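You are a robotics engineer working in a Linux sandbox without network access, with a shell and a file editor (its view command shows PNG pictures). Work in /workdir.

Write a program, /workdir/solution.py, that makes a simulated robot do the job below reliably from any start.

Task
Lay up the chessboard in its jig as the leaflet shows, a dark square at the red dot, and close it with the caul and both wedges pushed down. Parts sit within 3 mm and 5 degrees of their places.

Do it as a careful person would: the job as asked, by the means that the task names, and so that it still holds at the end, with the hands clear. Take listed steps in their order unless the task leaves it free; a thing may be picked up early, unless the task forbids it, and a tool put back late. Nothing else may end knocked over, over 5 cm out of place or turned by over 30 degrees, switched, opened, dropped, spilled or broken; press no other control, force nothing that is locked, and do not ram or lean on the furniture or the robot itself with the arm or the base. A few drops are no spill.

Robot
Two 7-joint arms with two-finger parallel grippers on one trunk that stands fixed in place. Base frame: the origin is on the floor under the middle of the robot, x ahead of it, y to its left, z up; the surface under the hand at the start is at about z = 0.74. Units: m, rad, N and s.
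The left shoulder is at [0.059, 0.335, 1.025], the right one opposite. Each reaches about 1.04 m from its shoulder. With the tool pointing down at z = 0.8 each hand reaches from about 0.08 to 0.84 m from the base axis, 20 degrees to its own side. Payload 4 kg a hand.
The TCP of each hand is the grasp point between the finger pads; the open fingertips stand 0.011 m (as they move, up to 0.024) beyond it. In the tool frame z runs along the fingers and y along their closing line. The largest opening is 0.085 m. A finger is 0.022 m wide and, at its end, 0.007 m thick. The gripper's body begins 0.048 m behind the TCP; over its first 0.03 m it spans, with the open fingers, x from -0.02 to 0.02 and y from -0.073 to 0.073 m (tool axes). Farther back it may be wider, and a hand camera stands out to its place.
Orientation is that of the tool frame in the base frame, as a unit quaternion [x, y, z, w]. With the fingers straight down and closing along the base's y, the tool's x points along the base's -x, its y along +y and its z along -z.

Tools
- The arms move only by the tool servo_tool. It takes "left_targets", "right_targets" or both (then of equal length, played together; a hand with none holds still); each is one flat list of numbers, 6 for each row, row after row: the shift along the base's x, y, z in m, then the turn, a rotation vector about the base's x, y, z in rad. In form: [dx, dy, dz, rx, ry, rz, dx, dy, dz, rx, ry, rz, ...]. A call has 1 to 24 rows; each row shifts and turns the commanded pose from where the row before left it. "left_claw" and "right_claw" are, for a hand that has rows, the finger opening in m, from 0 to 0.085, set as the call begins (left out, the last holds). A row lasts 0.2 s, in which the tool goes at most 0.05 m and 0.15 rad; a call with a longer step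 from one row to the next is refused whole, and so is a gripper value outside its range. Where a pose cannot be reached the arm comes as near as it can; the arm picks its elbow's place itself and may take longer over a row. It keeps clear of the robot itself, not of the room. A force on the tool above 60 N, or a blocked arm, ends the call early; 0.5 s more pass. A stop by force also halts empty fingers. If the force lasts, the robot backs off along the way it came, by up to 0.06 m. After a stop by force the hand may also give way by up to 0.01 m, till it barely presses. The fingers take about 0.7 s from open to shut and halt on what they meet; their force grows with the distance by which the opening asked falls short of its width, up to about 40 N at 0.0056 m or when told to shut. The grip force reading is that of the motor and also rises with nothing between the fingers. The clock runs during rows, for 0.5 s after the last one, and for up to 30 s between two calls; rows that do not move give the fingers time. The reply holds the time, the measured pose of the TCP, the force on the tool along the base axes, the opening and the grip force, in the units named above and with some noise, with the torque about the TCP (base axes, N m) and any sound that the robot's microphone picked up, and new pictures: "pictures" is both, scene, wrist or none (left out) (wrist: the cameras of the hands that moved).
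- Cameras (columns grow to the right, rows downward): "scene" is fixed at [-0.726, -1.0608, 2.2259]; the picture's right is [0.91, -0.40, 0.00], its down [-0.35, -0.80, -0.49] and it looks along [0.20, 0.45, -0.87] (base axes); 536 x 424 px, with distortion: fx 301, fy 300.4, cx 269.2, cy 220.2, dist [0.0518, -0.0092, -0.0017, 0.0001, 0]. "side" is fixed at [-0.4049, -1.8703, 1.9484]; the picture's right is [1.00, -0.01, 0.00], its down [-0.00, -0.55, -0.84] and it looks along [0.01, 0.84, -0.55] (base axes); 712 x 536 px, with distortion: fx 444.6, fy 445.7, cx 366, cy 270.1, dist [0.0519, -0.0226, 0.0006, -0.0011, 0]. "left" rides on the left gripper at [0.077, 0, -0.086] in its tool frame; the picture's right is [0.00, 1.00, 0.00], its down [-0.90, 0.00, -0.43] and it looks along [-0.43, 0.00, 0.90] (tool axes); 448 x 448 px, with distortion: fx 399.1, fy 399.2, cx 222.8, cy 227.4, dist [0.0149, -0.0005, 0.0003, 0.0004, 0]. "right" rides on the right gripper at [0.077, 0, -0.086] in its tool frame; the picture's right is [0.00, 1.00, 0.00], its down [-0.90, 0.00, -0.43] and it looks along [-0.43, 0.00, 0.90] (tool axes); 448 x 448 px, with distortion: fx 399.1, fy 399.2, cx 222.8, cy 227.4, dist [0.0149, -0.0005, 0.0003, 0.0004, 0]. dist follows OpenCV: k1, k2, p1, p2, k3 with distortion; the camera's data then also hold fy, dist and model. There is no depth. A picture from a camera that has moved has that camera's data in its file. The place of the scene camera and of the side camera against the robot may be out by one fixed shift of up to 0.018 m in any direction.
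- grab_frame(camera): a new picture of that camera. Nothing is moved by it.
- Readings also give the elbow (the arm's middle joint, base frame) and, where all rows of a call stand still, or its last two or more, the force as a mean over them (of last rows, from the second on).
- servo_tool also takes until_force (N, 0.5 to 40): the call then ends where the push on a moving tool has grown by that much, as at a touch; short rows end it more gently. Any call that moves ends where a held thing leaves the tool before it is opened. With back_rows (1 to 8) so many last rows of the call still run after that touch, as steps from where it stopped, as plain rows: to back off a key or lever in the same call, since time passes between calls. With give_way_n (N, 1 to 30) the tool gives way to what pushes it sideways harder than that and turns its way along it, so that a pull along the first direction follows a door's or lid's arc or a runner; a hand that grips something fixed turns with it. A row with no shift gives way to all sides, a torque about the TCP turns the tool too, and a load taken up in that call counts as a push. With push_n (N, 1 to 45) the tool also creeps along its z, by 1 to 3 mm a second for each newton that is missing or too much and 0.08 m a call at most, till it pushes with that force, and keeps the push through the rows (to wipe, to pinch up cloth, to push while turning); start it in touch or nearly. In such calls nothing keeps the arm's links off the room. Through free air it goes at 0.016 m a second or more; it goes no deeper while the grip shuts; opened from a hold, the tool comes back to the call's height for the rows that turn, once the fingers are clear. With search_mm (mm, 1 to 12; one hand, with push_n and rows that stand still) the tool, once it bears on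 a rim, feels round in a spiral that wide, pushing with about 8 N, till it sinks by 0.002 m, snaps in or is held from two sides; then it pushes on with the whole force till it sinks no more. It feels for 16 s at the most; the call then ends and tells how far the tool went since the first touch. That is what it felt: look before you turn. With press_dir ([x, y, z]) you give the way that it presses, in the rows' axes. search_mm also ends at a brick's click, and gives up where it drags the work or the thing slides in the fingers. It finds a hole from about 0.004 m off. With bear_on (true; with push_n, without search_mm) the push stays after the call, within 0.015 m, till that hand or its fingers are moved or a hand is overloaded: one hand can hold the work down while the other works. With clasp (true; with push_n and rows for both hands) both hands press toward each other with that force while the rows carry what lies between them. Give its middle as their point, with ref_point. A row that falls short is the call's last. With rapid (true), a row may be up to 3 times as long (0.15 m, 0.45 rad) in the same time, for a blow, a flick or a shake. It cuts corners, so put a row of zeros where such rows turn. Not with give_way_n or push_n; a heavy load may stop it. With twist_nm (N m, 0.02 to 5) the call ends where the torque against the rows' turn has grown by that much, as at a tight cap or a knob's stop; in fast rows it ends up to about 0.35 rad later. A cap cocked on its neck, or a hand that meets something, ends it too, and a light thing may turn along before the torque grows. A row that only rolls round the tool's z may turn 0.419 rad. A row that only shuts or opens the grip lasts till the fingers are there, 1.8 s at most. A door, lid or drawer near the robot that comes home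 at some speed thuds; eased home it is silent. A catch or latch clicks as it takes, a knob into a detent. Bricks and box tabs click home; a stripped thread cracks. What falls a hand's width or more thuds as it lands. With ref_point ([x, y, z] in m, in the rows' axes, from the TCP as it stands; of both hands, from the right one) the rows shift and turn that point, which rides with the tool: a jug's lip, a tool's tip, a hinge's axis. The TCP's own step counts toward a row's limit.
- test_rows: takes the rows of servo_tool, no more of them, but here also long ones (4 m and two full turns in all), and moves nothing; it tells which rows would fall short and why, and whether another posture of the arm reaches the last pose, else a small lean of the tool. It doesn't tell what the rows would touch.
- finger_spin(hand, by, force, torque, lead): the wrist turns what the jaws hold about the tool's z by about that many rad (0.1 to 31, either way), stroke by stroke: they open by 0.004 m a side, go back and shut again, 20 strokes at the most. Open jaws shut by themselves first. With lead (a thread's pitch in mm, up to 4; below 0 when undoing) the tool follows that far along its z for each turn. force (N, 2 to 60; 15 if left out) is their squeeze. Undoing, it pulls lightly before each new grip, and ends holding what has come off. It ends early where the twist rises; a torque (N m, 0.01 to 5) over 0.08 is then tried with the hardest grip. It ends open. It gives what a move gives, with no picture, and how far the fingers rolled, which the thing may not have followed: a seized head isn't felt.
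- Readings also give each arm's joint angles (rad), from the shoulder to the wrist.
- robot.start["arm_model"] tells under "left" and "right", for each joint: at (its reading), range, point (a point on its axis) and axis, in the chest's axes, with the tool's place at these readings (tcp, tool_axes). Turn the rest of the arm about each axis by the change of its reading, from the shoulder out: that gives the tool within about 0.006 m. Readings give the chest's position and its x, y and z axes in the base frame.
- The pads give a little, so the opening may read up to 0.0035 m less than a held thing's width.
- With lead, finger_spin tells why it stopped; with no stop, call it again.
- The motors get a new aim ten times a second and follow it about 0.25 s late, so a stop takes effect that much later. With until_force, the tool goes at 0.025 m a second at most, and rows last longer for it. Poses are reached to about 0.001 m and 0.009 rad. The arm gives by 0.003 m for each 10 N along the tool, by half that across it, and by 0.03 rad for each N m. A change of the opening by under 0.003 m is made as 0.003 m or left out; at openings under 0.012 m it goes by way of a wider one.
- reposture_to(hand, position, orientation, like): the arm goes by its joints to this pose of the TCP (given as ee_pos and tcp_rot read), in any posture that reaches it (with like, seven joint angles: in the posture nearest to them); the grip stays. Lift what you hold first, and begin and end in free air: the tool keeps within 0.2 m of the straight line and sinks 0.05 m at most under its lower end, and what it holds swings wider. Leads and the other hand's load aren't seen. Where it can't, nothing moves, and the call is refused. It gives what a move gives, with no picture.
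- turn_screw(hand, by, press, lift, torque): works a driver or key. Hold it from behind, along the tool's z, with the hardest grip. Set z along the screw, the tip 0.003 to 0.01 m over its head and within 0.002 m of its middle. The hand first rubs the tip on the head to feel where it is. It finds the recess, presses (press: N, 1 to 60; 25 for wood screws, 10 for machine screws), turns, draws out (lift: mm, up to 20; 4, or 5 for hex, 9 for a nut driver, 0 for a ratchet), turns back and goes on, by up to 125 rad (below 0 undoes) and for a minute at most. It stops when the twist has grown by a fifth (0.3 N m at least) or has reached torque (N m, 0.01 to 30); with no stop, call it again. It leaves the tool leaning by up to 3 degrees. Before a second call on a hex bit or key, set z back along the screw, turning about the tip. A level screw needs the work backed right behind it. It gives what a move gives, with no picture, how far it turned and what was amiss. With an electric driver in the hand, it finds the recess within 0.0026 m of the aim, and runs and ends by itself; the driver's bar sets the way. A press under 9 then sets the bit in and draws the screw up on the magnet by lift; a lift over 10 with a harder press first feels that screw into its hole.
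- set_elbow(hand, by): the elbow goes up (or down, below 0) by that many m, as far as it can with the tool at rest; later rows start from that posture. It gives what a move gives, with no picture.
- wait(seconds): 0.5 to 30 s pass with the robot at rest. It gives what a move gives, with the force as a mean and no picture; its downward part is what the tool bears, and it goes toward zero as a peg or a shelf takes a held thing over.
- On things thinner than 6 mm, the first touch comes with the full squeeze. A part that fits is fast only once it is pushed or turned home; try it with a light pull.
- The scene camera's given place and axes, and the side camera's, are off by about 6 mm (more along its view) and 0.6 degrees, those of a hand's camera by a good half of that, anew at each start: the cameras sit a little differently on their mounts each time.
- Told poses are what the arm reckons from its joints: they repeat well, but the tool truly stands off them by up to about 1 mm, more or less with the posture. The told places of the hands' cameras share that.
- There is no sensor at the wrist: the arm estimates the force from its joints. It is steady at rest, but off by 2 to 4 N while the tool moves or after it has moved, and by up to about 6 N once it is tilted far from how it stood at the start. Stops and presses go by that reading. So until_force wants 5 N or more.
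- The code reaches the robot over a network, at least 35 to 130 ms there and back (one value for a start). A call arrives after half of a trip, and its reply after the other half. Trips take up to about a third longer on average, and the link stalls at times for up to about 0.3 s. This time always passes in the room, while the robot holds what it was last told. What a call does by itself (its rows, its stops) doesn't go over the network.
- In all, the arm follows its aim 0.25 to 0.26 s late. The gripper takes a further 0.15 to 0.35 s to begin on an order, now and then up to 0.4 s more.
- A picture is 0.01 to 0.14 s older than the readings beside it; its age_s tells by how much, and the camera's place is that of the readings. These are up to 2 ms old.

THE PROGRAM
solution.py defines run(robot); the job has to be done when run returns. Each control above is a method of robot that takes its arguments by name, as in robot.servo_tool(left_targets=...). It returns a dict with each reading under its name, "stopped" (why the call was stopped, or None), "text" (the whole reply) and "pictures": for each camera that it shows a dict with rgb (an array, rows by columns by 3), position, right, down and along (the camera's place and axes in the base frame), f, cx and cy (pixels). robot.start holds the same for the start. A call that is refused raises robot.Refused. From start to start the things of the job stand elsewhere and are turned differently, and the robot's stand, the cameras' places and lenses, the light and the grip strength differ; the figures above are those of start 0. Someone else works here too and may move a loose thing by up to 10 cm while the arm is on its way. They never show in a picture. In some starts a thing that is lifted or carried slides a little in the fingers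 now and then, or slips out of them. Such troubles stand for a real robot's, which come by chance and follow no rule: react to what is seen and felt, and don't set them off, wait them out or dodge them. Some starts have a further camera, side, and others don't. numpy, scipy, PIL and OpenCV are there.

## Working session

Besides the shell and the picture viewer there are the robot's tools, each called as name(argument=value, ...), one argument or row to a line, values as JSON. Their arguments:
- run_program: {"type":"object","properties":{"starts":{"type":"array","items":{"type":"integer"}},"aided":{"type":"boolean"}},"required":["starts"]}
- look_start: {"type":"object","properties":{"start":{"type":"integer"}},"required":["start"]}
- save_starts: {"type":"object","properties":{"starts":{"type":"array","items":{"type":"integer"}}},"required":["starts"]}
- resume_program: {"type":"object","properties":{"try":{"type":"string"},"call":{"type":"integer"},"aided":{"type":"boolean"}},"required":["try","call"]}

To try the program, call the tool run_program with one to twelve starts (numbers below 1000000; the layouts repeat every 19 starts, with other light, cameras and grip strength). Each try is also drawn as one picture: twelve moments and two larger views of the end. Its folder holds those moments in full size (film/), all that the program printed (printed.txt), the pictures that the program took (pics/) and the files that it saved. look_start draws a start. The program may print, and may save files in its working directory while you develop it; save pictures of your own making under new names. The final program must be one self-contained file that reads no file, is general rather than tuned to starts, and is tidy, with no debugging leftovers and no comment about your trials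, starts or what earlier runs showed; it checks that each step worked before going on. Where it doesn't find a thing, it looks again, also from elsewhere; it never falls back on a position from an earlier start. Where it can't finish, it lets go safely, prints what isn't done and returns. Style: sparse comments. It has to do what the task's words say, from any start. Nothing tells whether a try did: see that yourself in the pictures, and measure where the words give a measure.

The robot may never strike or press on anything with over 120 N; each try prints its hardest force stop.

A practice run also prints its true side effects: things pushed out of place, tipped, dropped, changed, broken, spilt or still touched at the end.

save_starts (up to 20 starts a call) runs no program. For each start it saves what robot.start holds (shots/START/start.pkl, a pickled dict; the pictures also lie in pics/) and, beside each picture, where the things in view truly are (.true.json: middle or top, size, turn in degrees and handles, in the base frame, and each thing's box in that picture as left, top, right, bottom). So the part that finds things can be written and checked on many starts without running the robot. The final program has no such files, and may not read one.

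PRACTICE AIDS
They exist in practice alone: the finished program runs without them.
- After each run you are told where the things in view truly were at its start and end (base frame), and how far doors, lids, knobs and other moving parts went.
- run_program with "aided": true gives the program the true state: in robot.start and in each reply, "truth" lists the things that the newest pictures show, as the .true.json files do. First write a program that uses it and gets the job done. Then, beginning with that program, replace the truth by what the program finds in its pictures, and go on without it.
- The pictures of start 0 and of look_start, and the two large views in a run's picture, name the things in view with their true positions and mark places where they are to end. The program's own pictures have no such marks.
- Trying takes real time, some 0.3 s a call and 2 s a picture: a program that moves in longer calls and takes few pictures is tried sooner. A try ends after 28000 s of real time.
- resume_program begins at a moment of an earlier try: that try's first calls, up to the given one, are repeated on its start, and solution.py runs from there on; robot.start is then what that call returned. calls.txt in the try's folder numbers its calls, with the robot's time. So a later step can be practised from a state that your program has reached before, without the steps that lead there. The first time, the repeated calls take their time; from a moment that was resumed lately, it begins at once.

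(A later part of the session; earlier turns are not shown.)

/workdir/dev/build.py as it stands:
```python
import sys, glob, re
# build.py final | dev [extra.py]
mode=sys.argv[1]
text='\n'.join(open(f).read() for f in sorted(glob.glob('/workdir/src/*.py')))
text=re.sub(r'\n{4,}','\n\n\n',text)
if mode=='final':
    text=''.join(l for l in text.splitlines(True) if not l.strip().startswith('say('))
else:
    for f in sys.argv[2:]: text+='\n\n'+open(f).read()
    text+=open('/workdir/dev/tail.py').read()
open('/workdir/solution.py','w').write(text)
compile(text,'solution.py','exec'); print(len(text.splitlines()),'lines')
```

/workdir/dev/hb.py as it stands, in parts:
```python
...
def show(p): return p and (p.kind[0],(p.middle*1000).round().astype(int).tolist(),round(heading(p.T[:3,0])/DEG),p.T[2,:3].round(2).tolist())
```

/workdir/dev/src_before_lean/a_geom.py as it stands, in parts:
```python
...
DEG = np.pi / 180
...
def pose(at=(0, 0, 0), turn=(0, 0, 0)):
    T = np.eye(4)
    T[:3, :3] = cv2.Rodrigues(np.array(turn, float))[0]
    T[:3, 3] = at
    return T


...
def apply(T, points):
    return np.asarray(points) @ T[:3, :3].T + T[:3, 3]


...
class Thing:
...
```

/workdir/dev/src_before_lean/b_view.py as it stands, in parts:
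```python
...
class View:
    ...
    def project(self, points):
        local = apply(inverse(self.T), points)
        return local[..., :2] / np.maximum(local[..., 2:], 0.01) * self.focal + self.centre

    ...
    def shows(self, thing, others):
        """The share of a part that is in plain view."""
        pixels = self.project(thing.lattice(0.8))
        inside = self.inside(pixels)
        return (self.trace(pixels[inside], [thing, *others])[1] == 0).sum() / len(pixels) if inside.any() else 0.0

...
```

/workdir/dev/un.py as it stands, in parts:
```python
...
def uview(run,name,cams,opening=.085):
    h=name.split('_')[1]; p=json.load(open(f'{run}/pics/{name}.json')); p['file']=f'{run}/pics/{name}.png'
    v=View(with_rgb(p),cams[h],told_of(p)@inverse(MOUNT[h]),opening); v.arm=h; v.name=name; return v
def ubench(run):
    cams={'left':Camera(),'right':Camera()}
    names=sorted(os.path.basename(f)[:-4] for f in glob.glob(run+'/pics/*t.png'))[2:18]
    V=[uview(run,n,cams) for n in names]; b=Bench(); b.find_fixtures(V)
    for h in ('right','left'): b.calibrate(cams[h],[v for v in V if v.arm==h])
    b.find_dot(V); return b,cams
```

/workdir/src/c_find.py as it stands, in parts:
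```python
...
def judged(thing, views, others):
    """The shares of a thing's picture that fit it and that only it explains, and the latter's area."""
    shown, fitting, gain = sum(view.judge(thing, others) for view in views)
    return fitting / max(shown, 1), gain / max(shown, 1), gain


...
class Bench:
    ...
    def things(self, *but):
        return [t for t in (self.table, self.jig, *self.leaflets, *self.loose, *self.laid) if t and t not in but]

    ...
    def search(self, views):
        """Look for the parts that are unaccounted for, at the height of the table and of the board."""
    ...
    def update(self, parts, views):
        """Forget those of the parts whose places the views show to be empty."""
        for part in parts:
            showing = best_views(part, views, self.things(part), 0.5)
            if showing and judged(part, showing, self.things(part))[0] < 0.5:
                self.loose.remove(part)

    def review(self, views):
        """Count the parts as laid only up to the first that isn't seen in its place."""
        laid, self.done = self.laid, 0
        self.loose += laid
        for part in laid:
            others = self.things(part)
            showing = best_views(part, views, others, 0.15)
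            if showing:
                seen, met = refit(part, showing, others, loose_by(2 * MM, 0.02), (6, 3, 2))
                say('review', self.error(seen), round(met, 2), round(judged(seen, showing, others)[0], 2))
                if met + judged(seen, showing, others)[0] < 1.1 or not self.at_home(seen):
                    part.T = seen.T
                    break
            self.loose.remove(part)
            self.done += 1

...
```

run_program(
  starts=[252445,81315,660144,157482,848766,827190,667868,500087,153521,61374,326368,113956],
)

```text
start 252445: the program ran to its end; ended at 787 s after 327 calls; force stops 0; side effects: none; picture: runs/037_start252445/film.png
truly, at the start (base frame, m): checkered strip middle [0.685, 0.109, 0.749], turned 83.0 degrees; checkered strip middle [0.596, 0.173, 0.749], turned -88.0 degrees; checkered strip middle [0.612, 0.262, 0.749], turned 74.0 degrees; checkered strip middle [0.389, 0.007, 0.749], turned -149.0 degrees; checkered strip middle [0.577, -0.253, 0.749], turned 86.0 degrees; checkered strip middle [0.592, -0.307, 0.749], turned -95.0 degrees; checkered strip middle [0.605, -0.366, 0.749], turned 86.0 degrees; checkered strip middle [0.663, -0.522, 0.749], turned -171.0 degrees; red caul middle [0.422, 0.346, 0.755], turned -178.0 degrees; cherry wedge middle [0.382, -0.507, 0.761], turned -94.0 degrees; cherry wedge middle [0.571, -0.567, 0.761], turned -23.0 degrees
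truly, at the end (base frame, m): checkered strip middle [0.604, -0.142, 0.761], turned 90.0 degrees; checkered strip middle [0.604, -0.046, 0.761], turned 90.0 degrees; checkered strip middle [0.604, -0.094, 0.761], turned 90.0 degrees; checkered strip middle [0.605, -0.022, 0.761], turned -90.0 degrees; checkered strip middle [0.604, -0.118, 0.761], turned -90.0 degrees; checkered strip middle [0.605, 0.002, 0.761], turned 90.0 degrees; checkered strip middle [0.606, 0.026, 0.761], turned -90.0 degrees; checkered strip middle [0.605, -0.07, 0.761], turned -90.0 degrees; red caul middle [0.604, -0.162, 0.767], turned 90.0 degrees; cherry wedge middle [0.552, -0.181, 0.773], turned -90.0 degrees; cherry wedge middle [0.657, -0.181, 0.773], turned -90.0 degrees; pointed oak bar middle [0.545, 0.499, 0.749], turned 1.0 degrees; pointed oak bar middle [0.545, 0.546, 0.749], turned 5.0 degrees; pointed oak bar middle [0.545, 0.593, 0.749], turned -2.0 degrees; pointed oak bar middle [0.66, 0.499, 0.749], turned 3.0 degrees; pointed oak bar middle [0.545, 0.64, 0.749], turned 5.0 degrees

start 81315: the program ran to its end; ended at 713 s after 322 calls; force stops 0; side effects: none; picture: runs/037_start81315/film.png
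truly, at the start (base frame, m): checkered strip middle [0.607, 0.267, 0.749], turned -83.0 degrees; checkered strip middle [0.423, 0.168, 0.749], turned -25.0 degrees; checkered strip middle [0.624, 0.365, 0.749], turned -96.0 degrees; checkered strip middle [0.612, 0.428, 0.749], turned -85.0 degrees; checkered strip middle [0.399, -0.16, 0.749], turned 147.0 degrees; checkered strip middle [0.575, -0.157, 0.749], turned -99.0 degrees; checkered strip middle [0.686, -0.437, 0.749], turned -119.0 degrees; checkered strip middle [0.711, -0.246, 0.749], turned -85.0 degrees; red caul middle [0.59, 0.522, 0.755], turned -122.0 degrees; cherry wedge middle [0.464, -0.284, 0.761], turned 28.0 degrees; cherry wedge middle [0.715, -0.328, 0.761], turned -123.0 degrees
truly, at the end (base frame, m): checkered strip middle [0.605, 0.152, 0.761], turned 90.0 degrees; checkered strip middle [0.605, 0.176, 0.761], turned -90.0 degrees; checkered strip middle [0.605, 0.128, 0.761], turned -90.0 degrees; checkered strip middle [0.605, 0.104, 0.761], turned 90.0 degrees; checkered strip middle [0.606, 0.08, 0.761], turned -90.0 degrees; checkered strip middle [0.605, 0.056, 0.761], turned 90.0 degrees; checkered strip middle [0.606, 0.008, 0.761], turned 90.0 degrees; checkered strip middle [0.605, 0.032, 0.761], turned -90.0 degrees; red caul middle [0.604, -0.012, 0.767], turned 90.0 degrees; cherry wedge middle [0.658, -0.031, 0.773], turned -90.0 degrees; cherry wedge middle [0.552, -0.031, 0.773], turned -91.0 degrees; pointed oak bar middle [0.545, 0.649, 0.749], turned 1.0 degrees; pointed oak bar middle [0.545, 0.696, 0.749], turned 5.0 degrees; pointed oak bar middle [0.66, 0.649, 0.749], turned 3.0 degrees; pointed oak bar middle [0.545, 0.743, 0.749], turned -2.0 degrees

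start 660144: the program ran to its end; ended at 745 s after 327 calls; force stops 0; side effects: none; picture: runs/037_start660144/film.png
truly, at the start (base frame, m): checkered strip middle [0.566, 0.156, 0.749], turned 80.0 degrees; checkered strip middle [0.602, 0.213, 0.749], turned -90.0 degrees; checkered strip middle [0.677, 0.258, 0.749], turned 92.0 degrees; checkered strip middle [0.598, 0.339, 0.749], turned -96.0 degrees; checkered strip middle [0.643, -0.205, 0.749], turned -74.0 degrees; checkered strip middle [0.709, -0.275, 0.749], turned -91.0 degrees; checkered strip middle [0.474, -0.325, 0.749], turned -116.0 degrees; checkered strip middle [0.676, -0.524, 0.749], turned -83.0 degrees; red caul middle [0.697, 0.454, 0.755], turned 53.0 degrees; cherry wedge middle [0.463, -0.414, 0.761], turned -94.0 degrees; cherry wedge middle [0.668, -0.376, 0.761], turned -147.0 degrees; leaflet middle [0.865, -0.005, 0.873], turned -92.0 degrees; pointed oak bar middle [0.545, 0.549, 0.749], turned 1.0 degrees
truly, at the end (base frame, m): checkered strip middle [0.604, -0.02, 0.761], turned -90.0 degrees; checkered strip middle [0.605, -0.092, 0.761], turned 90.0 degrees; checkered strip middle [0.604, -0.068, 0.761], turned -90.0 degrees; checkered strip middle [0.605, 0.004, 0.761], turned 90.0 degrees; checkered strip middle [0.605, 0.028, 0.761], turned -90.0 degrees; checkered strip middle [0.605, 0.052, 0.761], turned 90.0 degrees; checkered strip middle [0.605, -0.044, 0.761], turned 90.0 degrees; checkered strip middle [0.605, 0.076, 0.761], turned -90.0 degrees; red caul middle [0.604, -0.112, 0.767], turned 90.0 degrees; cherry wedge middle [0.657, -0.131, 0.773], turned -90.0 degrees; cherry wedge middle [0.553, -0.131, 0.773], turned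 -90.0 degrees; pointed oak bar middle [0.545, 0.549, 0.749], turned 1.0 degrees; pointed oak bar middle [0.545, 0.596, 0.749], turned 5.0 degrees; pointed oak bar middle [0.545, 0.643, 0.749], turned -2.0 degrees; pointed oak bar middle [0.66, 0.549, 0.749], turned 3.0 degrees; pointed oak bar middle [0.66, 0.596, 0.749], turned -5.0 degrees

start 157482: the program ran to its end; ended at 742 s after 326 calls; force stops 0; side effects: none; picture: runs/037_start157482/film.png
truly, at the start (base frame, m): checkered strip middle [0.559, 0.103, 0.749], turned -81.0 degrees; checkered strip middle [0.616, 0.166, 0.749], turned -93.0 degrees; checkered strip middle [0.59, 0.217, 0.749], turned 89.0 degrees; checkered strip middle [0.651, 0.322, 0.749], turned -109.0 degrees; checkered strip middle [0.609, -0.274, 0.749], turned 86.0 degrees; checkered strip middle [0.582, -0.33, 0.749], turned 95.0 degrees; checkered strip middle [0.582, -0.393, 0.749], turned -93.0 degrees; checkered strip middle [0.601, -0.438, 0.749], turned -90.0 degrees; red caul middle [0.478, 0.399, 0.755], turned 85.0 degrees; cherry wedge middle [0.563, -0.536, 0.761], turned 164.0 degrees; cherry wedge middle [0.673, -0.485, 0.761], turned -152.0 degrees; pointed oak bar middle [0.545, 0.499, 0.749], turned 1.0 degrees
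truly, at the end (base frame, m): checkered strip middle [0.604, -0.046, 0.761], turned 90.0 degrees; checkered strip middle [0.604, -0.07, 0.761], turned -90.0 degrees; checkered strip middle [0.605, -0.022, 0.761], turned -90.0 degrees; checkered strip middle [0.605, -0.094, 0.761], turned 90.0 degrees; checkered strip middle [0.605, 0.002, 0.761], turned 90.0 degrees; checkered strip middle [0.605, 0.026, 0.761], turned -90.0 degrees; checkered strip middle [0.606, -0.142, 0.761], turned 90.0 degrees; checkered strip middle [0.606, -0.118, 0.761], turned -90.0 degrees; red caul middle [0.604, -0.162, 0.767], turned -90.0 degrees; cherry wedge middle [0.658, -0.181, 0.773], turned -90.0 degrees; cherry wedge middle [0.553, -0.181, 0.773], turned -90.0 degrees; pointed oak bar middle [0.545, 0.499, 0.749], turned 1.0 degrees; pointed oak bar middle [0.545, 0.546, 0.749], turned 5.0 degrees; pointed oak bar middle [0.545, 0.593, 0.749], turned -2.0 degrees; pointed oak bar middle [0.66, 0.499, 0.749], turned 3.0 degrees; pointed oak bar middle [0.545, 0.64, 0.749], turned 5.0 degrees

start 848766: the program ran to its end; ended at 769 s after 341 calls; force stops 0; side effects: none; picture: runs/037_start848766/film.png
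truly, at the start (base frame, m): checkered strip middle [0.456, 0.163, 0.749], turned -60.0 degrees; checkered strip middle [0.435, -0.131, 0.749], turned -165.0 degrees; checkered strip middle [0.662, 0.263, 0.749], turned -99.0 degrees; checkered strip middle [0.519, 0.346, 0.749], turned -101.0 degrees; checkered strip middle [0.583, -0.203, 0.749], turned 91.0 degrees; checkered strip middle [0.6, -0.268, 0.749], turned 87.0 degrees; checkered strip middle [0.495, -0.473, 0.749], turned 100.0 degrees; checkered strip middle [0.579, -0.377, 0.749], turned -84.0 degrees; red caul middle [0.615, 0.453, 0.755], turned -121.0 degrees; cherry wedge middle [0.65, -0.321, 0.761], turned 125.0 degrees; cherry wedge middle [0.736, -0.467, 0.761], turned -38.0 degrees; leaflet middle [0.85, -0.146, 0.873], turned -99.0 degrees
truly, at the end (base frame, m): checkered strip middle [0.605, -0.02, 0.761], turned -90.0 degrees; checkered strip middle [0.605, -0.068, 0.761], turned -90.0 degrees; checkered strip middle [0.605, 0.004, 0.761], turned 90.0 degrees; checkered strip middle [0.605, 0.028, 0.761], turned -90.0 degrees; checkered strip middle [0.605, -0.092, 0.761], turned 90.0 degrees; checkered strip middle [0.605, 0.052, 0.761], turned 90.0 degrees; checkered strip middle [0.605, 0.076, 0.761], turned -90.0 degrees; checkered strip middle [0.605, -0.044, 0.761], turned 90.0 degrees; red caul middle [0.606, -0.112, 0.767], turned 90.0 degrees; cherry wedge middle [0.552, -0.131, 0.773], turned -90.0 degrees; cherry wedge middle [0.658, -0.131, 0.773], turned -90.0 degrees; pointed oak bar middle [0.545, 0.549, 0.749], turned 1.0 degrees; pointed oak bar middle [0.545, 0.596, 0.749], turned 5.0 degrees; pointed oak bar middle [0.545, 0.643, 0.749], turned -2.0 degrees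; pointed oak bar middle [0.66, 0.549, 0.749], turned 3.0 degrees; pointed oak bar middle [0.66, 0.596, 0.749], turned -5.0 degrees
Setback with 8 of 11 parts laid: stopped in row 23 (left hand): the held thing left the tool; the commanded pose is now the measured one.

start 827190: the program ran to its end; ended at 956 s after 402 calls; force stops 0; side effects: none; picture: runs/037_start827190/film.png
truly, at the start (base frame, m): checkered strip middle [0.694, 0.158, 0.749], turned -85.0 degrees; checkered strip middle [0.605, 0.217, 0.749], turned -88.0 degrees; checkered strip middle [0.642, 0.273, 0.749], turned 85.0 degrees; checkered strip middle [0.776, 0.351, 0.749], turned -96.0 degrees; checkered strip middle [0.487, -0.218, 0.749], turned -169.0 degrees; checkered strip middle [0.764, -0.262, 0.749], turned -79.0 degrees; checkered strip middle [0.598, -0.329, 0.749], turned -13.0 degrees; checkered strip middle [0.879, -0.384, 0.749], turned -111.0 degrees; red caul middle [0.732, 0.444, 0.755], turned 73.0 degrees; cherry wedge middle [0.39, -0.441, 0.761], turned 117.0 degrees; cherry wedge middle [0.678, -0.352, 0.761], turned -164.0 degrees; pointed oak bar middle [0.595, 0.549, 0.749], turned 1.0 degrees
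truly, at the end (base frame, m): checkered strip middle [0.655, 0.076, 0.761], turned -90.0 degrees; checkered strip middle [0.654, 0.052, 0.761], turned 90.0 degrees; checkered strip middle [0.655, 0.004, 0.761], turned 90.0 degrees; checkered strip middle [0.655, -0.068, 0.761], turned -90.0 degrees; checkered strip middle [0.655, -0.02, 0.761], turned -90.0 degrees; checkered strip middle [0.655, -0.044, 0.761], turned 90.0 degrees; checkered strip middle [0.655, 0.028, 0.761], turned -90.0 degrees; checkered strip middle [0.655, -0.092, 0.761], turned 90.0 degrees; red caul middle [0.654, -0.112, 0.767], turned 90.0 degrees; cherry wedge middle [0.707, -0.132, 0.773], turned -90.0 degrees; cherry wedge middle [0.604, -0.131, 0.773], turned -90.0 degrees; pointed oak bar middle [0.595, 0.549, 0.749], turned 1.0 degrees; pointed oak bar middle [0.595, 0.596, 0.749], turned 5.0 degrees; pointed oak bar middle [0.595, 0.643, 0.749], turned -2.0 degrees; pointed oak bar middle [0.71, 0.549, 0.749], turned 3.0 degrees; pointed oak bar middle [0.595, 0.69, 0.749], turned 5.0 degrees
Setback with 2 of 11 parts laid: stopped in row 1 (right hand): the held thing left the tool; the commanded pose is now the measured one.
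Setback with 7 of 11 parts laid: stopped in row 5 (right hand): the held thing left the tool; the commanded pose is now the measured one.

start 667868: the program ran to its end; ended at 833 s after 361 calls; force stops 0; side effects: none; picture: runs/037_start667868/film.png
truly, at the start (base frame, m): checkered strip middle [0.495, 0.24, 0.749], turned -73.0 degrees; checkered strip middle [0.776, 0.255, 0.749], turned -89.0 degrees; checkered strip middle [0.5, 0.436, 0.749], turned -84.0 degrees; checkered strip middle [0.582, 0.315, 0.749], turned -93.0 degrees; checkered strip middle [0.336, -0.359, 0.749], turned 27.0 degrees; checkered strip middle [0.455, -0.152, 0.749], turned 61.0 degrees; checkered strip middle [0.598, -0.25, 0.749], turned -98.0 degrees; checkered strip middle [0.571, -0.324, 0.749], turned 77.0 degrees; red caul middle [0.667, 0.506, 0.755], turned -101.0 degrees; cherry wedge middle [0.568, -0.412, 0.761], turned 95.0 degrees; cherry wedge middle [0.756, -0.342, 0.761], turned 59.0 degrees
truly, at the end (base frame, m): checkered strip middle [0.605, 0.054, 0.761], turned 90.0 degrees; checkered strip middle [0.605, -0.042, 0.761], turned 90.0 degrees; checkered strip middle [0.605, 0.102, 0.761], turned 90.0 degrees; checkered strip middle [0.605, 0.078, 0.761], turned -90.0 degrees; checkered strip middle [0.604, -0.018, 0.761], turned -90.0 degrees; checkered strip middle [0.605, 0.006, 0.761], turned 90.0 degrees; checkered strip middle [0.605, 0.03, 0.761], turned -90.0 degrees; checkered strip middle [0.605, 0.126, 0.761], turned -90.0 degrees; red caul middle [0.604, -0.062, 0.767], turned -90.0 degrees; cherry wedge middle [0.657, -0.081, 0.773], turned -90.0 degrees; cherry wedge middle [0.553, -0.081, 0.773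], turned -90.0 degrees; pointed oak bar middle [0.545, 0.599, 0.749], turned 1.0 degrees; pointed oak bar middle [0.545, 0.646, 0.749], turned 5.0 degrees; pointed oak bar middle [0.66, 0.599, 0.749], turned 3.0 degrees; pointed oak bar middle [0.545, 0.693, 0.749], turned -2.0 degrees; pointed oak bar middle [0.66, 0.646, 0.749], turned -5.0 degrees
Setback with 3 of 11 parts laid: stopped in row 5 (left hand): the held thing left the tool; the commanded pose is now the measured one.

start 500087: the program ran to its end; ended at 765 s after 339 calls; force stops 0; side effects: none; picture: runs/037_start500087/film.png
truly, at the start (base frame, m): checkered strip middle [0.668, 0.105, 0.749], turned 91.0 degrees; checkered strip middle [0.63, 0.153, 0.749], turned -93.0 degrees; checkered strip middle [0.685, 0.236, 0.749], turned 92.0 degrees; checkered strip middle [0.75, 0.415, 0.749], turned -94.0 degrees; checkered strip middle [0.512, -0.291, 0.749], turned 82.0 degrees; checkered strip middle [0.76, -0.378, 0.749], turned -94.0 degrees; checkered strip middle [0.571, -0.595, 0.749], turned -81.0 degrees; checkered strip middle [0.66, -0.492, 0.749], turned -79.0 degrees; red caul middle [0.377, 0.244, 0.755], turned -95.0 degrees; cherry wedge middle [0.512, -0.393, 0.761], turned -75.0 degrees; cherry wedge middle [0.678, -0.315, 0.761], turned 97.0 degrees
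truly, at the end (base frame, m): checkered strip middle [0.604, -0.142, 0.761], turned 90.0 degrees; checkered strip middle [0.605, -0.046, 0.761], turned 90.0 degrees; checkered strip middle [0.605, -0.094, 0.761], turned 90.0 degrees; checkered strip middle [0.605, -0.022, 0.761], turned -90.0 degrees; checkered strip middle [0.605, 0.002, 0.761], turned 90.0 degrees; checkered strip middle [0.604, -0.118, 0.761], turned -90.0 degrees; checkered strip middle [0.605, 0.026, 0.761], turned -90.0 degrees; checkered strip middle [0.605, -0.07, 0.761], turned -90.0 degrees; red caul middle [0.604, -0.162, 0.767], turned -90.0 degrees; cherry wedge middle [0.657, -0.181, 0.773], turned -90.0 degrees; cherry wedge middle [0.553, -0.182, 0.773], turned -90.0 degrees; pointed oak bar middle [0.545, 0.499, 0.749], turned 1.0 degrees; pointed oak bar middle [0.545, 0.546, 0.749], turned 5.0 degrees; pointed oak bar middle [0.545, 0.593, 0.749], turned -2.0 degrees; pointed oak bar middle [0.66, 0.499, 0.749], turned 3.0 degrees; pointed oak bar middle [0.545, 0.64, 0.749], turned 5.0 degrees
Setback with 7 of 11 parts laid: stopped in row 5 (left hand): the held thing left the tool; the commanded pose is now the measured one.

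start 153521: the program ran to its end; ended at 759 s after 332 calls; force stops 0; side effects: none; picture: runs/037_start153521/film.png
truly, at the start (base frame, m): checkered strip middle [0.572, 0.094, 0.749], turned 78.0 degrees; checkered strip middle [0.786, 0.148, 0.749], turned -84.0 degrees; checkered strip middle [0.588, 0.257, 0.749], turned 69.0 degrees; checkered strip middle [0.718, 0.405, 0.749], turned 96.0 degrees; checkered strip middle [0.651, -0.29, 0.749], turned 92.0 degrees; checkered strip middle [0.435, -0.179, 0.749], turned -173.0 degrees; checkered strip middle [0.619, -0.376, 0.749], turned -95.0 degrees; checkered strip middle [0.54, -0.447, 0.749], turned -95.0 degrees; red caul middle [0.426, 0.217, 0.755], turned 168.0 degrees; cherry wedge middle [0.521, -0.534, 0.761], turned -60.0 degrees; cherry wedge middle [0.844, -0.467, 0.761], turned -69.0 degrees; pointed oak bar middle [0.545, 0.499, 0.749], turned 1.0 degrees; pointed oak bar middle [0.66, 0.499, 0.749], turned 3.0 degrees
truly, at the end (base frame, m): checkered strip middle [0.605, -0.142, 0.761], turned 90.0 degrees; checkered strip middle [0.604, -0.118, 0.761], turned -90.0 degrees; checkered strip middle [0.604, -0.094, 0.761], turned 90.0 degrees; checkered strip middle [0.604, -0.07, 0.761], turned -90.0 degrees; checkered strip middle [0.605, 0.002, 0.761], turned 90.0 degrees; checkered strip middle [0.605, -0.046, 0.761], turned 90.0 degrees; checkered strip middle [0.605, -0.022, 0.761], turned -90.0 degrees; checkered strip middle [0.605, 0.026, 0.761], turned -90.0 degrees; red caul middle [0.604, -0.162, 0.767], turned 90.0 degrees; cherry wedge middle [0.657, -0.181, 0.773], turned -90.0 degrees; cherry wedge middle [0.552, -0.182, 0.773],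 turned -90.0 degrees; pointed oak bar middle [0.545, 0.499, 0.749], turned 1.0 degrees; pointed oak bar middle [0.545, 0.546, 0.749], turned 5.0 degrees; pointed oak bar middle [0.545, 0.593, 0.749], turned -2.0 degrees; pointed oak bar middle [0.66, 0.499, 0.749], turned 3.0 degrees; pointed oak bar middle [0.545, 0.64, 0.749], turned 5.0 degrees

start 61374: the program ran to its end; ended at 885 s after 377 calls; force stops 0; side effects: none; picture: runs/037_start61374/film.png
truly, at the start (base frame, m): checkered strip middle [0.496, -0.086, 0.749], turned -164.0 degrees; checkered strip middle [0.649, 0.12, 0.749], turned -71.0 degrees; checkered strip middle [0.576, 0.196, 0.749], turned 93.0 degrees; checkered strip middle [0.754, 0.416, 0.749], turned 79.0 degrees; checkered strip middle [0.64, -0.276, 0.749], turned -91.0 degrees; checkered strip middle [0.64, -0.335, 0.749], turned 90.0 degrees; checkered strip middle [0.659, -0.383, 0.749], turned -91.0 degrees; checkered strip middle [0.802, -0.524, 0.749], turned -148.0 degrees; red caul middle [0.492, 0.296, 0.755], turned 96.0 degrees; cherry wedge middle [0.512, -0.393, 0.761], turned 115.0 degrees; cherry wedge middle [0.628, -0.477, 0.761], turned 139.0 degrees
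truly, at the end (base frame, m): checkered strip middle [0.655, -0.07, 0.761], turned -90.0 degrees; checkered strip middle [0.655, 0.002, 0.761], turned 90.0 degrees; checkered strip middle [0.655, -0.118, 0.761], turned -90.0 degrees; checkered strip middle [0.655, -0.094, 0.761], turned 90.0 degrees; checkered strip middle [0.655, -0.046, 0.761], turned 90.0 degrees; checkered strip middle [0.655, 0.026, 0.761], turned -90.0 degrees; checkered strip middle [0.656, -0.022, 0.761], turned -90.0 degrees; checkered strip middle [0.655, -0.142, 0.761], turned 90.0 degrees; red caul middle [0.654, -0.162, 0.767], turned -90.0 degrees; cherry wedge middle [0.706, -0.182, 0.773], turned -90.0 degrees; cherry wedge middle [0.603, -0.181, 0.773], turned -91.0 degrees; pointed oak bar middle [0.595, 0.499, 0.749], turned 1.0 degrees; pointed oak bar middle [0.595, 0.546, 0.749], turned 5.0 degrees; pointed oak bar middle [0.595, 0.593, 0.749], turned -2.0 degrees; pointed oak bar middle [0.595, 0.64, 0.749], turned 5.0 degrees; pointed oak bar middle [0.71, 0.499, 0.749], turned 3.0 degrees
Setback with 6 of 11 parts laid: stopped in row 4 (left hand): the held thing left the tool; the commanded pose is now the measured one.

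start 326368: the program ran to its end; ended at 802 s after 346 calls; force stops 0; side effects: none; picture: runs/037_start326368/film.png
truly, at the start (base frame, m): checkered strip middle [0.623, 0.248, 0.749], turned -90.0 degrees; checkered strip middle [0.458, 0.51, 0.749], turned -91.0 degrees; checkered strip middle [0.486, 0.359, 0.749], turned -87.0 degrees; checkered strip middle [0.749, 0.332, 0.749], turned -112.0 degrees; checkered strip middle [0.541, -0.129, 0.749], turned 88.0 degrees; checkered strip middle [0.568, -0.186, 0.749], turned 98.0 degrees; checkered strip middle [0.644, -0.245, 0.749], turned 89.0 degrees; checkered strip middle [0.583, -0.316, 0.749], turned -88.0 degrees; red caul middle [0.713, 0.479, 0.755], turned -95.0 degrees; cherry wedge middle [0.403, -0.209, 0.761], turned 5.0 degrees; cherry wedge middle [0.537, -0.402, 0.761], turned 84.0 degrees
truly, at the end (base frame, m): checkered strip middle [0.606, 0.176, 0.761], turned -90.0 degrees; checkered strip middle [0.605, 0.08, 0.761], turned -90.0 degrees; checkered strip middle [0.605, 0.152, 0.761], turned 90.0 degrees; checkered strip middle [0.605, 0.128, 0.761], turned -90.0 degrees; checkered strip middle [0.606, 0.032, 0.761], turned -90.0 degrees; checkered strip middle [0.606, 0.008, 0.761], turned 90.0 degrees; checkered strip middle [0.606, 0.056, 0.761], turned 90.0 degrees; checkered strip middle [0.605, 0.104, 0.761], turned 90.0 degrees; red caul middle [0.604, -0.012, 0.767], turned 90.0 degrees; cherry wedge middle [0.553, -0.03, 0.773], turned -90.0 degrees; cherry wedge middle [0.657, -0.031, 0.773], turned -90.0 degrees; pointed oak bar middle [0.545, 0.649, 0.749], turned 1.0 degrees; pointed oak bar middle [0.545, 0.696, 0.749], turned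 5.0 degrees; pointed oak bar middle [0.66, 0.649, 0.749], turned 3.0 degrees; pointed oak bar middle [0.545, 0.743, 0.749], turned -2.0 degrees
Setback with 10 of 11 parts laid: no wedge was found.

start 113956: the program ran to its end; ended at 901 s after 394 calls; force stops 0; side effects: none; picture: runs/037_start113956/film.png
truly, at the start (base frame, m): checkered strip middle [0.616, 0.168, 0.749], turned -95.0 degrees; checkered strip middle [0.574, 0.226, 0.749], turned 89.0 degrees; checkered strip middle [0.656, 0.27, 0.749], turned 90.0 degrees; checkered strip middle [0.729, 0.347, 0.749], turned 87.0 degrees; checkered strip middle [0.495, -0.034, 0.749], turned -7.0 degrees; checkered strip middle [0.605, -0.215, 0.749], turned 93.0 degrees; checkered strip middle [0.48, -0.307, 0.749], turned 74.0 degrees; checkered strip middle [0.603, -0.536, 0.749], turned 146.0 degrees; red caul middle [0.657, 0.452, 0.755], turned 69.0 degrees; cherry wedge middle [0.505, -0.415, 0.761], turned -77.0 degrees; cherry wedge middle [0.696, -0.312, 0.761], turned -177.0 degrees
truly, at the end (base frame, m): checkered strip middle [0.654, 0.052, 0.761], turned 90.0 degrees; checkered strip middle [0.655, -0.044, 0.761], turned 90.0 degrees; checkered strip middle [0.655, -0.068, 0.761], turned -90.0 degrees; checkered strip middle [0.656, -0.092, 0.761], turned 90.0 degrees; checkered strip middle [0.655, 0.076, 0.761], turned -90.0 degrees; checkered strip middle [0.655, 0.004, 0.761], turned 90.0 degrees; checkered strip middle [0.655, 0.028, 0.761], turned -90.0 degrees; checkered strip middle [0.655, -0.02, 0.761], turned -90.0 degrees; red caul middle [0.655, -0.113, 0.767], turned -90.0 degrees; cherry wedge middle [0.706, -0.132, 0.773],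 turned -90.0 degrees; cherry wedge middle [0.603, -0.131, 0.773], turned -90.0 degrees; pointed oak bar middle [0.595, 0.549, 0.749], turned 1.0 degrees; pointed oak bar middle [0.595, 0.596, 0.749], turned 5.0 degrees; pointed oak bar middle [0.595, 0.643, 0.749], turned -2.0 degrees; pointed oak bar middle [0.71, 0.549, 0.749], turned 3.0 degrees; pointed oak bar middle [0.595, 0.69, 0.749], turned 5.0 degrees
Setback with 0 of 11 parts laid: stopped in row 12 (left hand): the held thing left the tool; the commanded pose is now the measured one.
Setback with 4 of 11 parts laid: stopped in row 5 (left hand): the held thing left the tool; the commanded pose is now the measured one.
Setback with 6 of 11 parts laid: the strip has moved.
```

```bash
cd /workdir; python dev/ends.py 037 -2; cat dev/ends.py; cat dev/un.py; ls runs/037_start326368; ls runs/037_start326368/pics | wc -l
```

```text
import sys,glob,cv2,numpy as np,json
# last close view of the jig in each run of a batch
tiles=[]
for run in sorted(glob.glob('/workdir/runs/%s*'%sys.argv[1])):
    f=sorted(glob.glob(run+'/pics/*.png'))[int(sys.argv[2]) if len(sys.argv)>2 else -1]
    im=cv2.imread(f); im=np.clip(im*(200/np.percentile(im,99)),0,255).astype(np.uint8)
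    cv2.putText(im,run.split('start')[-1],(5,22),0,.8,(0,255,255),2); tiles.append(im)
while len(tiles)%4: tiles.append(tiles[0]*0)
cv2.imwrite('/workdir/view/a.png',np.vstack([np.hstack(tiles[i:i+4]) for i in range(0,len(tiles),4)]))
# harness for unaided runs: views from the pictures' json files
exec(open('/workdir/dev/hb.py').read())
def told_of(p):
    T=pose(p['position']); T[:3,:3]=Rotation.from_matrix(np.array([p[k] for k in ('right','down','along')]).T).as_matrix(); return T
_s=start_of(0); MOUNT={h:inverse(tool_of(_s,h))@told_of(_s['pictures'][h]) for h in ('left','right')}
def uview(run,name,cams,opening=.085):
    h=name.split('_')[1]; p=json.load(open(f'{run}/pics/{name}.json')); p['file']=f'{run}/pics/{name}.png'
    v=View(with_rgb(p),cams[h],told_of(p)@inverse(MOUNT[h]),opening); v.arm=h; v.name=name; return v
def ubench(run):
    cams={'left':Camera(),'right':Camera()}
    names=sorted(os.path.basename(f)[:-4] for f in glob.glob(run+'/pics/*t.png'))[2:18]
    V=[uview(run,n,cams) for n in names]; b=Bench(); b.find_fixtures(V)
    for h in ('right','left'): b.calibrate(cams[h],[v for v in V if v.arm==h])
    b.find_dot(V); return b,cams
calls.txt
film
film.png
pics
printed.txt
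solution.py
174
```

View /workdir/view/a.png

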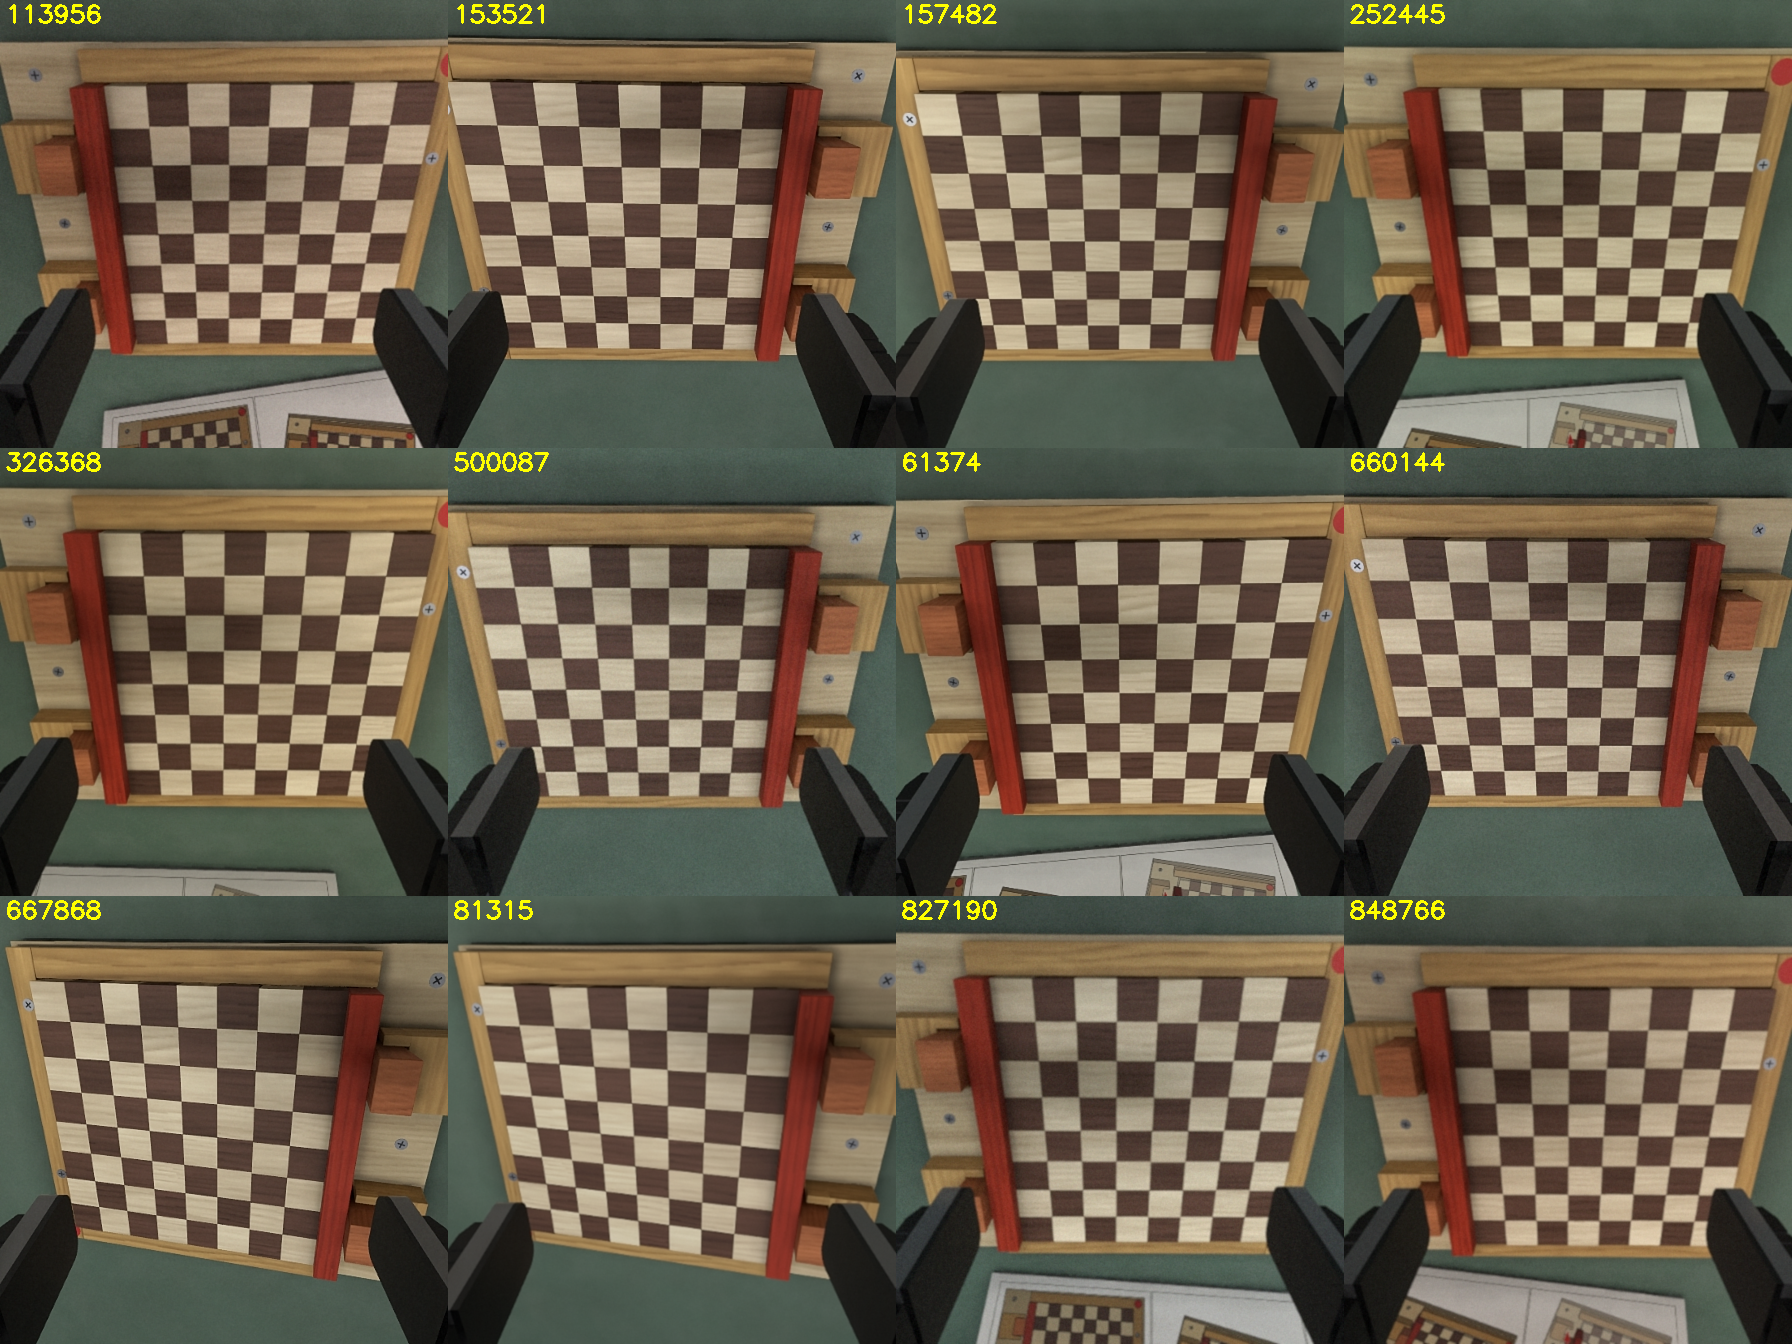

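```bash
cd /workdir; cat > dev/t34.py <<'EOF'
exec(open('/workdir/dev/un.py').read())
run='/workdir/runs/037_start326368'
b,cams=ubench(run)
names=sorted(os.path.basename(f)[:-4] for f in glob.glob(run+'/pics/*t.png'))
V=[uview(run,n,cams) for n in names[2:18]]
b.search(V); print([show(p) for p in b.loose])
W=[p for p in b.loose if p.kind=='wedge']
for n in names[18:]:
    v=uview(run,n,cams)
    for w in W:
        s=v.shows(w,b.things(*b.loose))
        if s>0.3: print(n,show(w)[1],round(s,2),np.round(judged(w,[v],b.things(*b.loose)),2))
EOF
python dev/t34.py
```

```text
[('s', [645, -246, 749], 179, [-0.0, 0.0, 1.0]), ('s', [584, -316, 749], 2, [-0.0, -0.0, 1.0]), ('s', [750, 332, 749], -22, [0.0, -0.0, 1.0]), ('s', [624, 248, 749], 0, [-0.0, 0.0, 1.0]), ('s', [487, 359, 749], 3, [-0.0, -0.0, 1.0]), ('s', [542, -130, 749], 178, [0.0, 0.0, 1.0]), ('s', [459, 510, 749], -1, [0.0, 0.0, 1.0]), ('s', [569, -186, 749], -172, [0.0, 0.0, 1.0]), ('c', [714, 478, 755], 175, [-0.0, -0.0, 1.0]), ('w', [404, -210, 761], 95, [-0.0, 0.0, 1.0]), ('w', [538, -402, 761], 173, [-0.0, -0.0, 1.0])]
227_right [404, -210, 761] 0.64 [  0.36   0.36 845.84]
308_right [538, -402, 761] 1.0 [   0.86    0.86 3138.22]
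310_right [538, -402, 761] 1.0 [   0.88    0.88 6116.1 ]
352_right [404, -210, 761] 1.0 [  0.75   0.75 516.02]
354_right [538, -402, 761] 0.93 [   0.   -1. -740.]
355_right [538, -402, 761] 1.0 [   0.   -1. -715.]
356_right [404, -210, 761] 1.0 [   0.8     0.8  2892.97]
358_right [404, -210, 761] 1.0 [   0.91    0.91 6249.49]
```

```bash
cd /workdir; cat > dev/t35.py <<'EOF'
exec(open('/workdir/dev/un.py').read())
run='/workdir/runs/037_start326368'
b,cams=ubench(run)
v=uview(run,'227_right',cams)
im=cv2.imread(run+'/pics/227_right.png'); im=cv2.resize(im,None,fx=2,fy=2)
w=Thing('wedge',pose((.404,-.210,.761),95*DEG*Z))
for a,c in v.project(apply(w.T,w.shape.lines)): cv2.line(im,tuple((a*2).astype(int)),tuple((c*2).astype(int)),(0,255,255),1)
cv2.imwrite('/workdir/view/a.png',im)
EOF
python dev/t35.py
```

```text
(no output)
```

View /workdir/view/a.png

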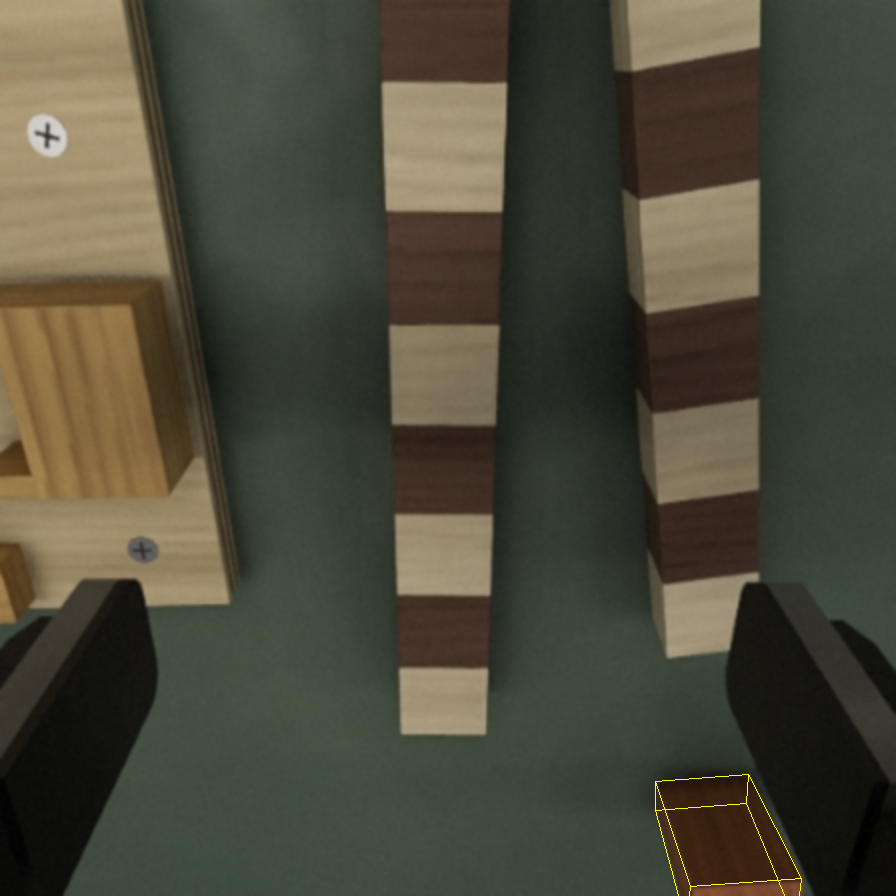

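```bash
cd /workdir; python - <<'EOF'
p='/workdir/src/c_find.py'; s=open(p).read()
old="""            if showing and judged(part, showing, self.things(part))[0] < 0.5:
                self.loose.remove(part)
"""
new="""            if showing:
                fit, own, _ = judged(part, showing, self.things(part))
                if fit < 0.5 and own < 0.2:
                    self.loose.remove(part)
"""
assert s.count(old)==1; open(p,'w').write(s.replace(old,new))
EOF
python dev/build.py final; cp solution.py dev/final_v5.py; diff dev/final_v4.py dev/final_v5.py
```

```text
1590 lines
658,659c658,661
<             if showing and judged(part, showing, self.things(part))[0] < 0.5:
<                 self.loose.remove(part)
---
>             if showing:
>                 fit, own, _ = judged(part, showing, self.things(part))
>                 if fit < 0.5 and own < 0.2:
>                     self.loose.remove(part)
```

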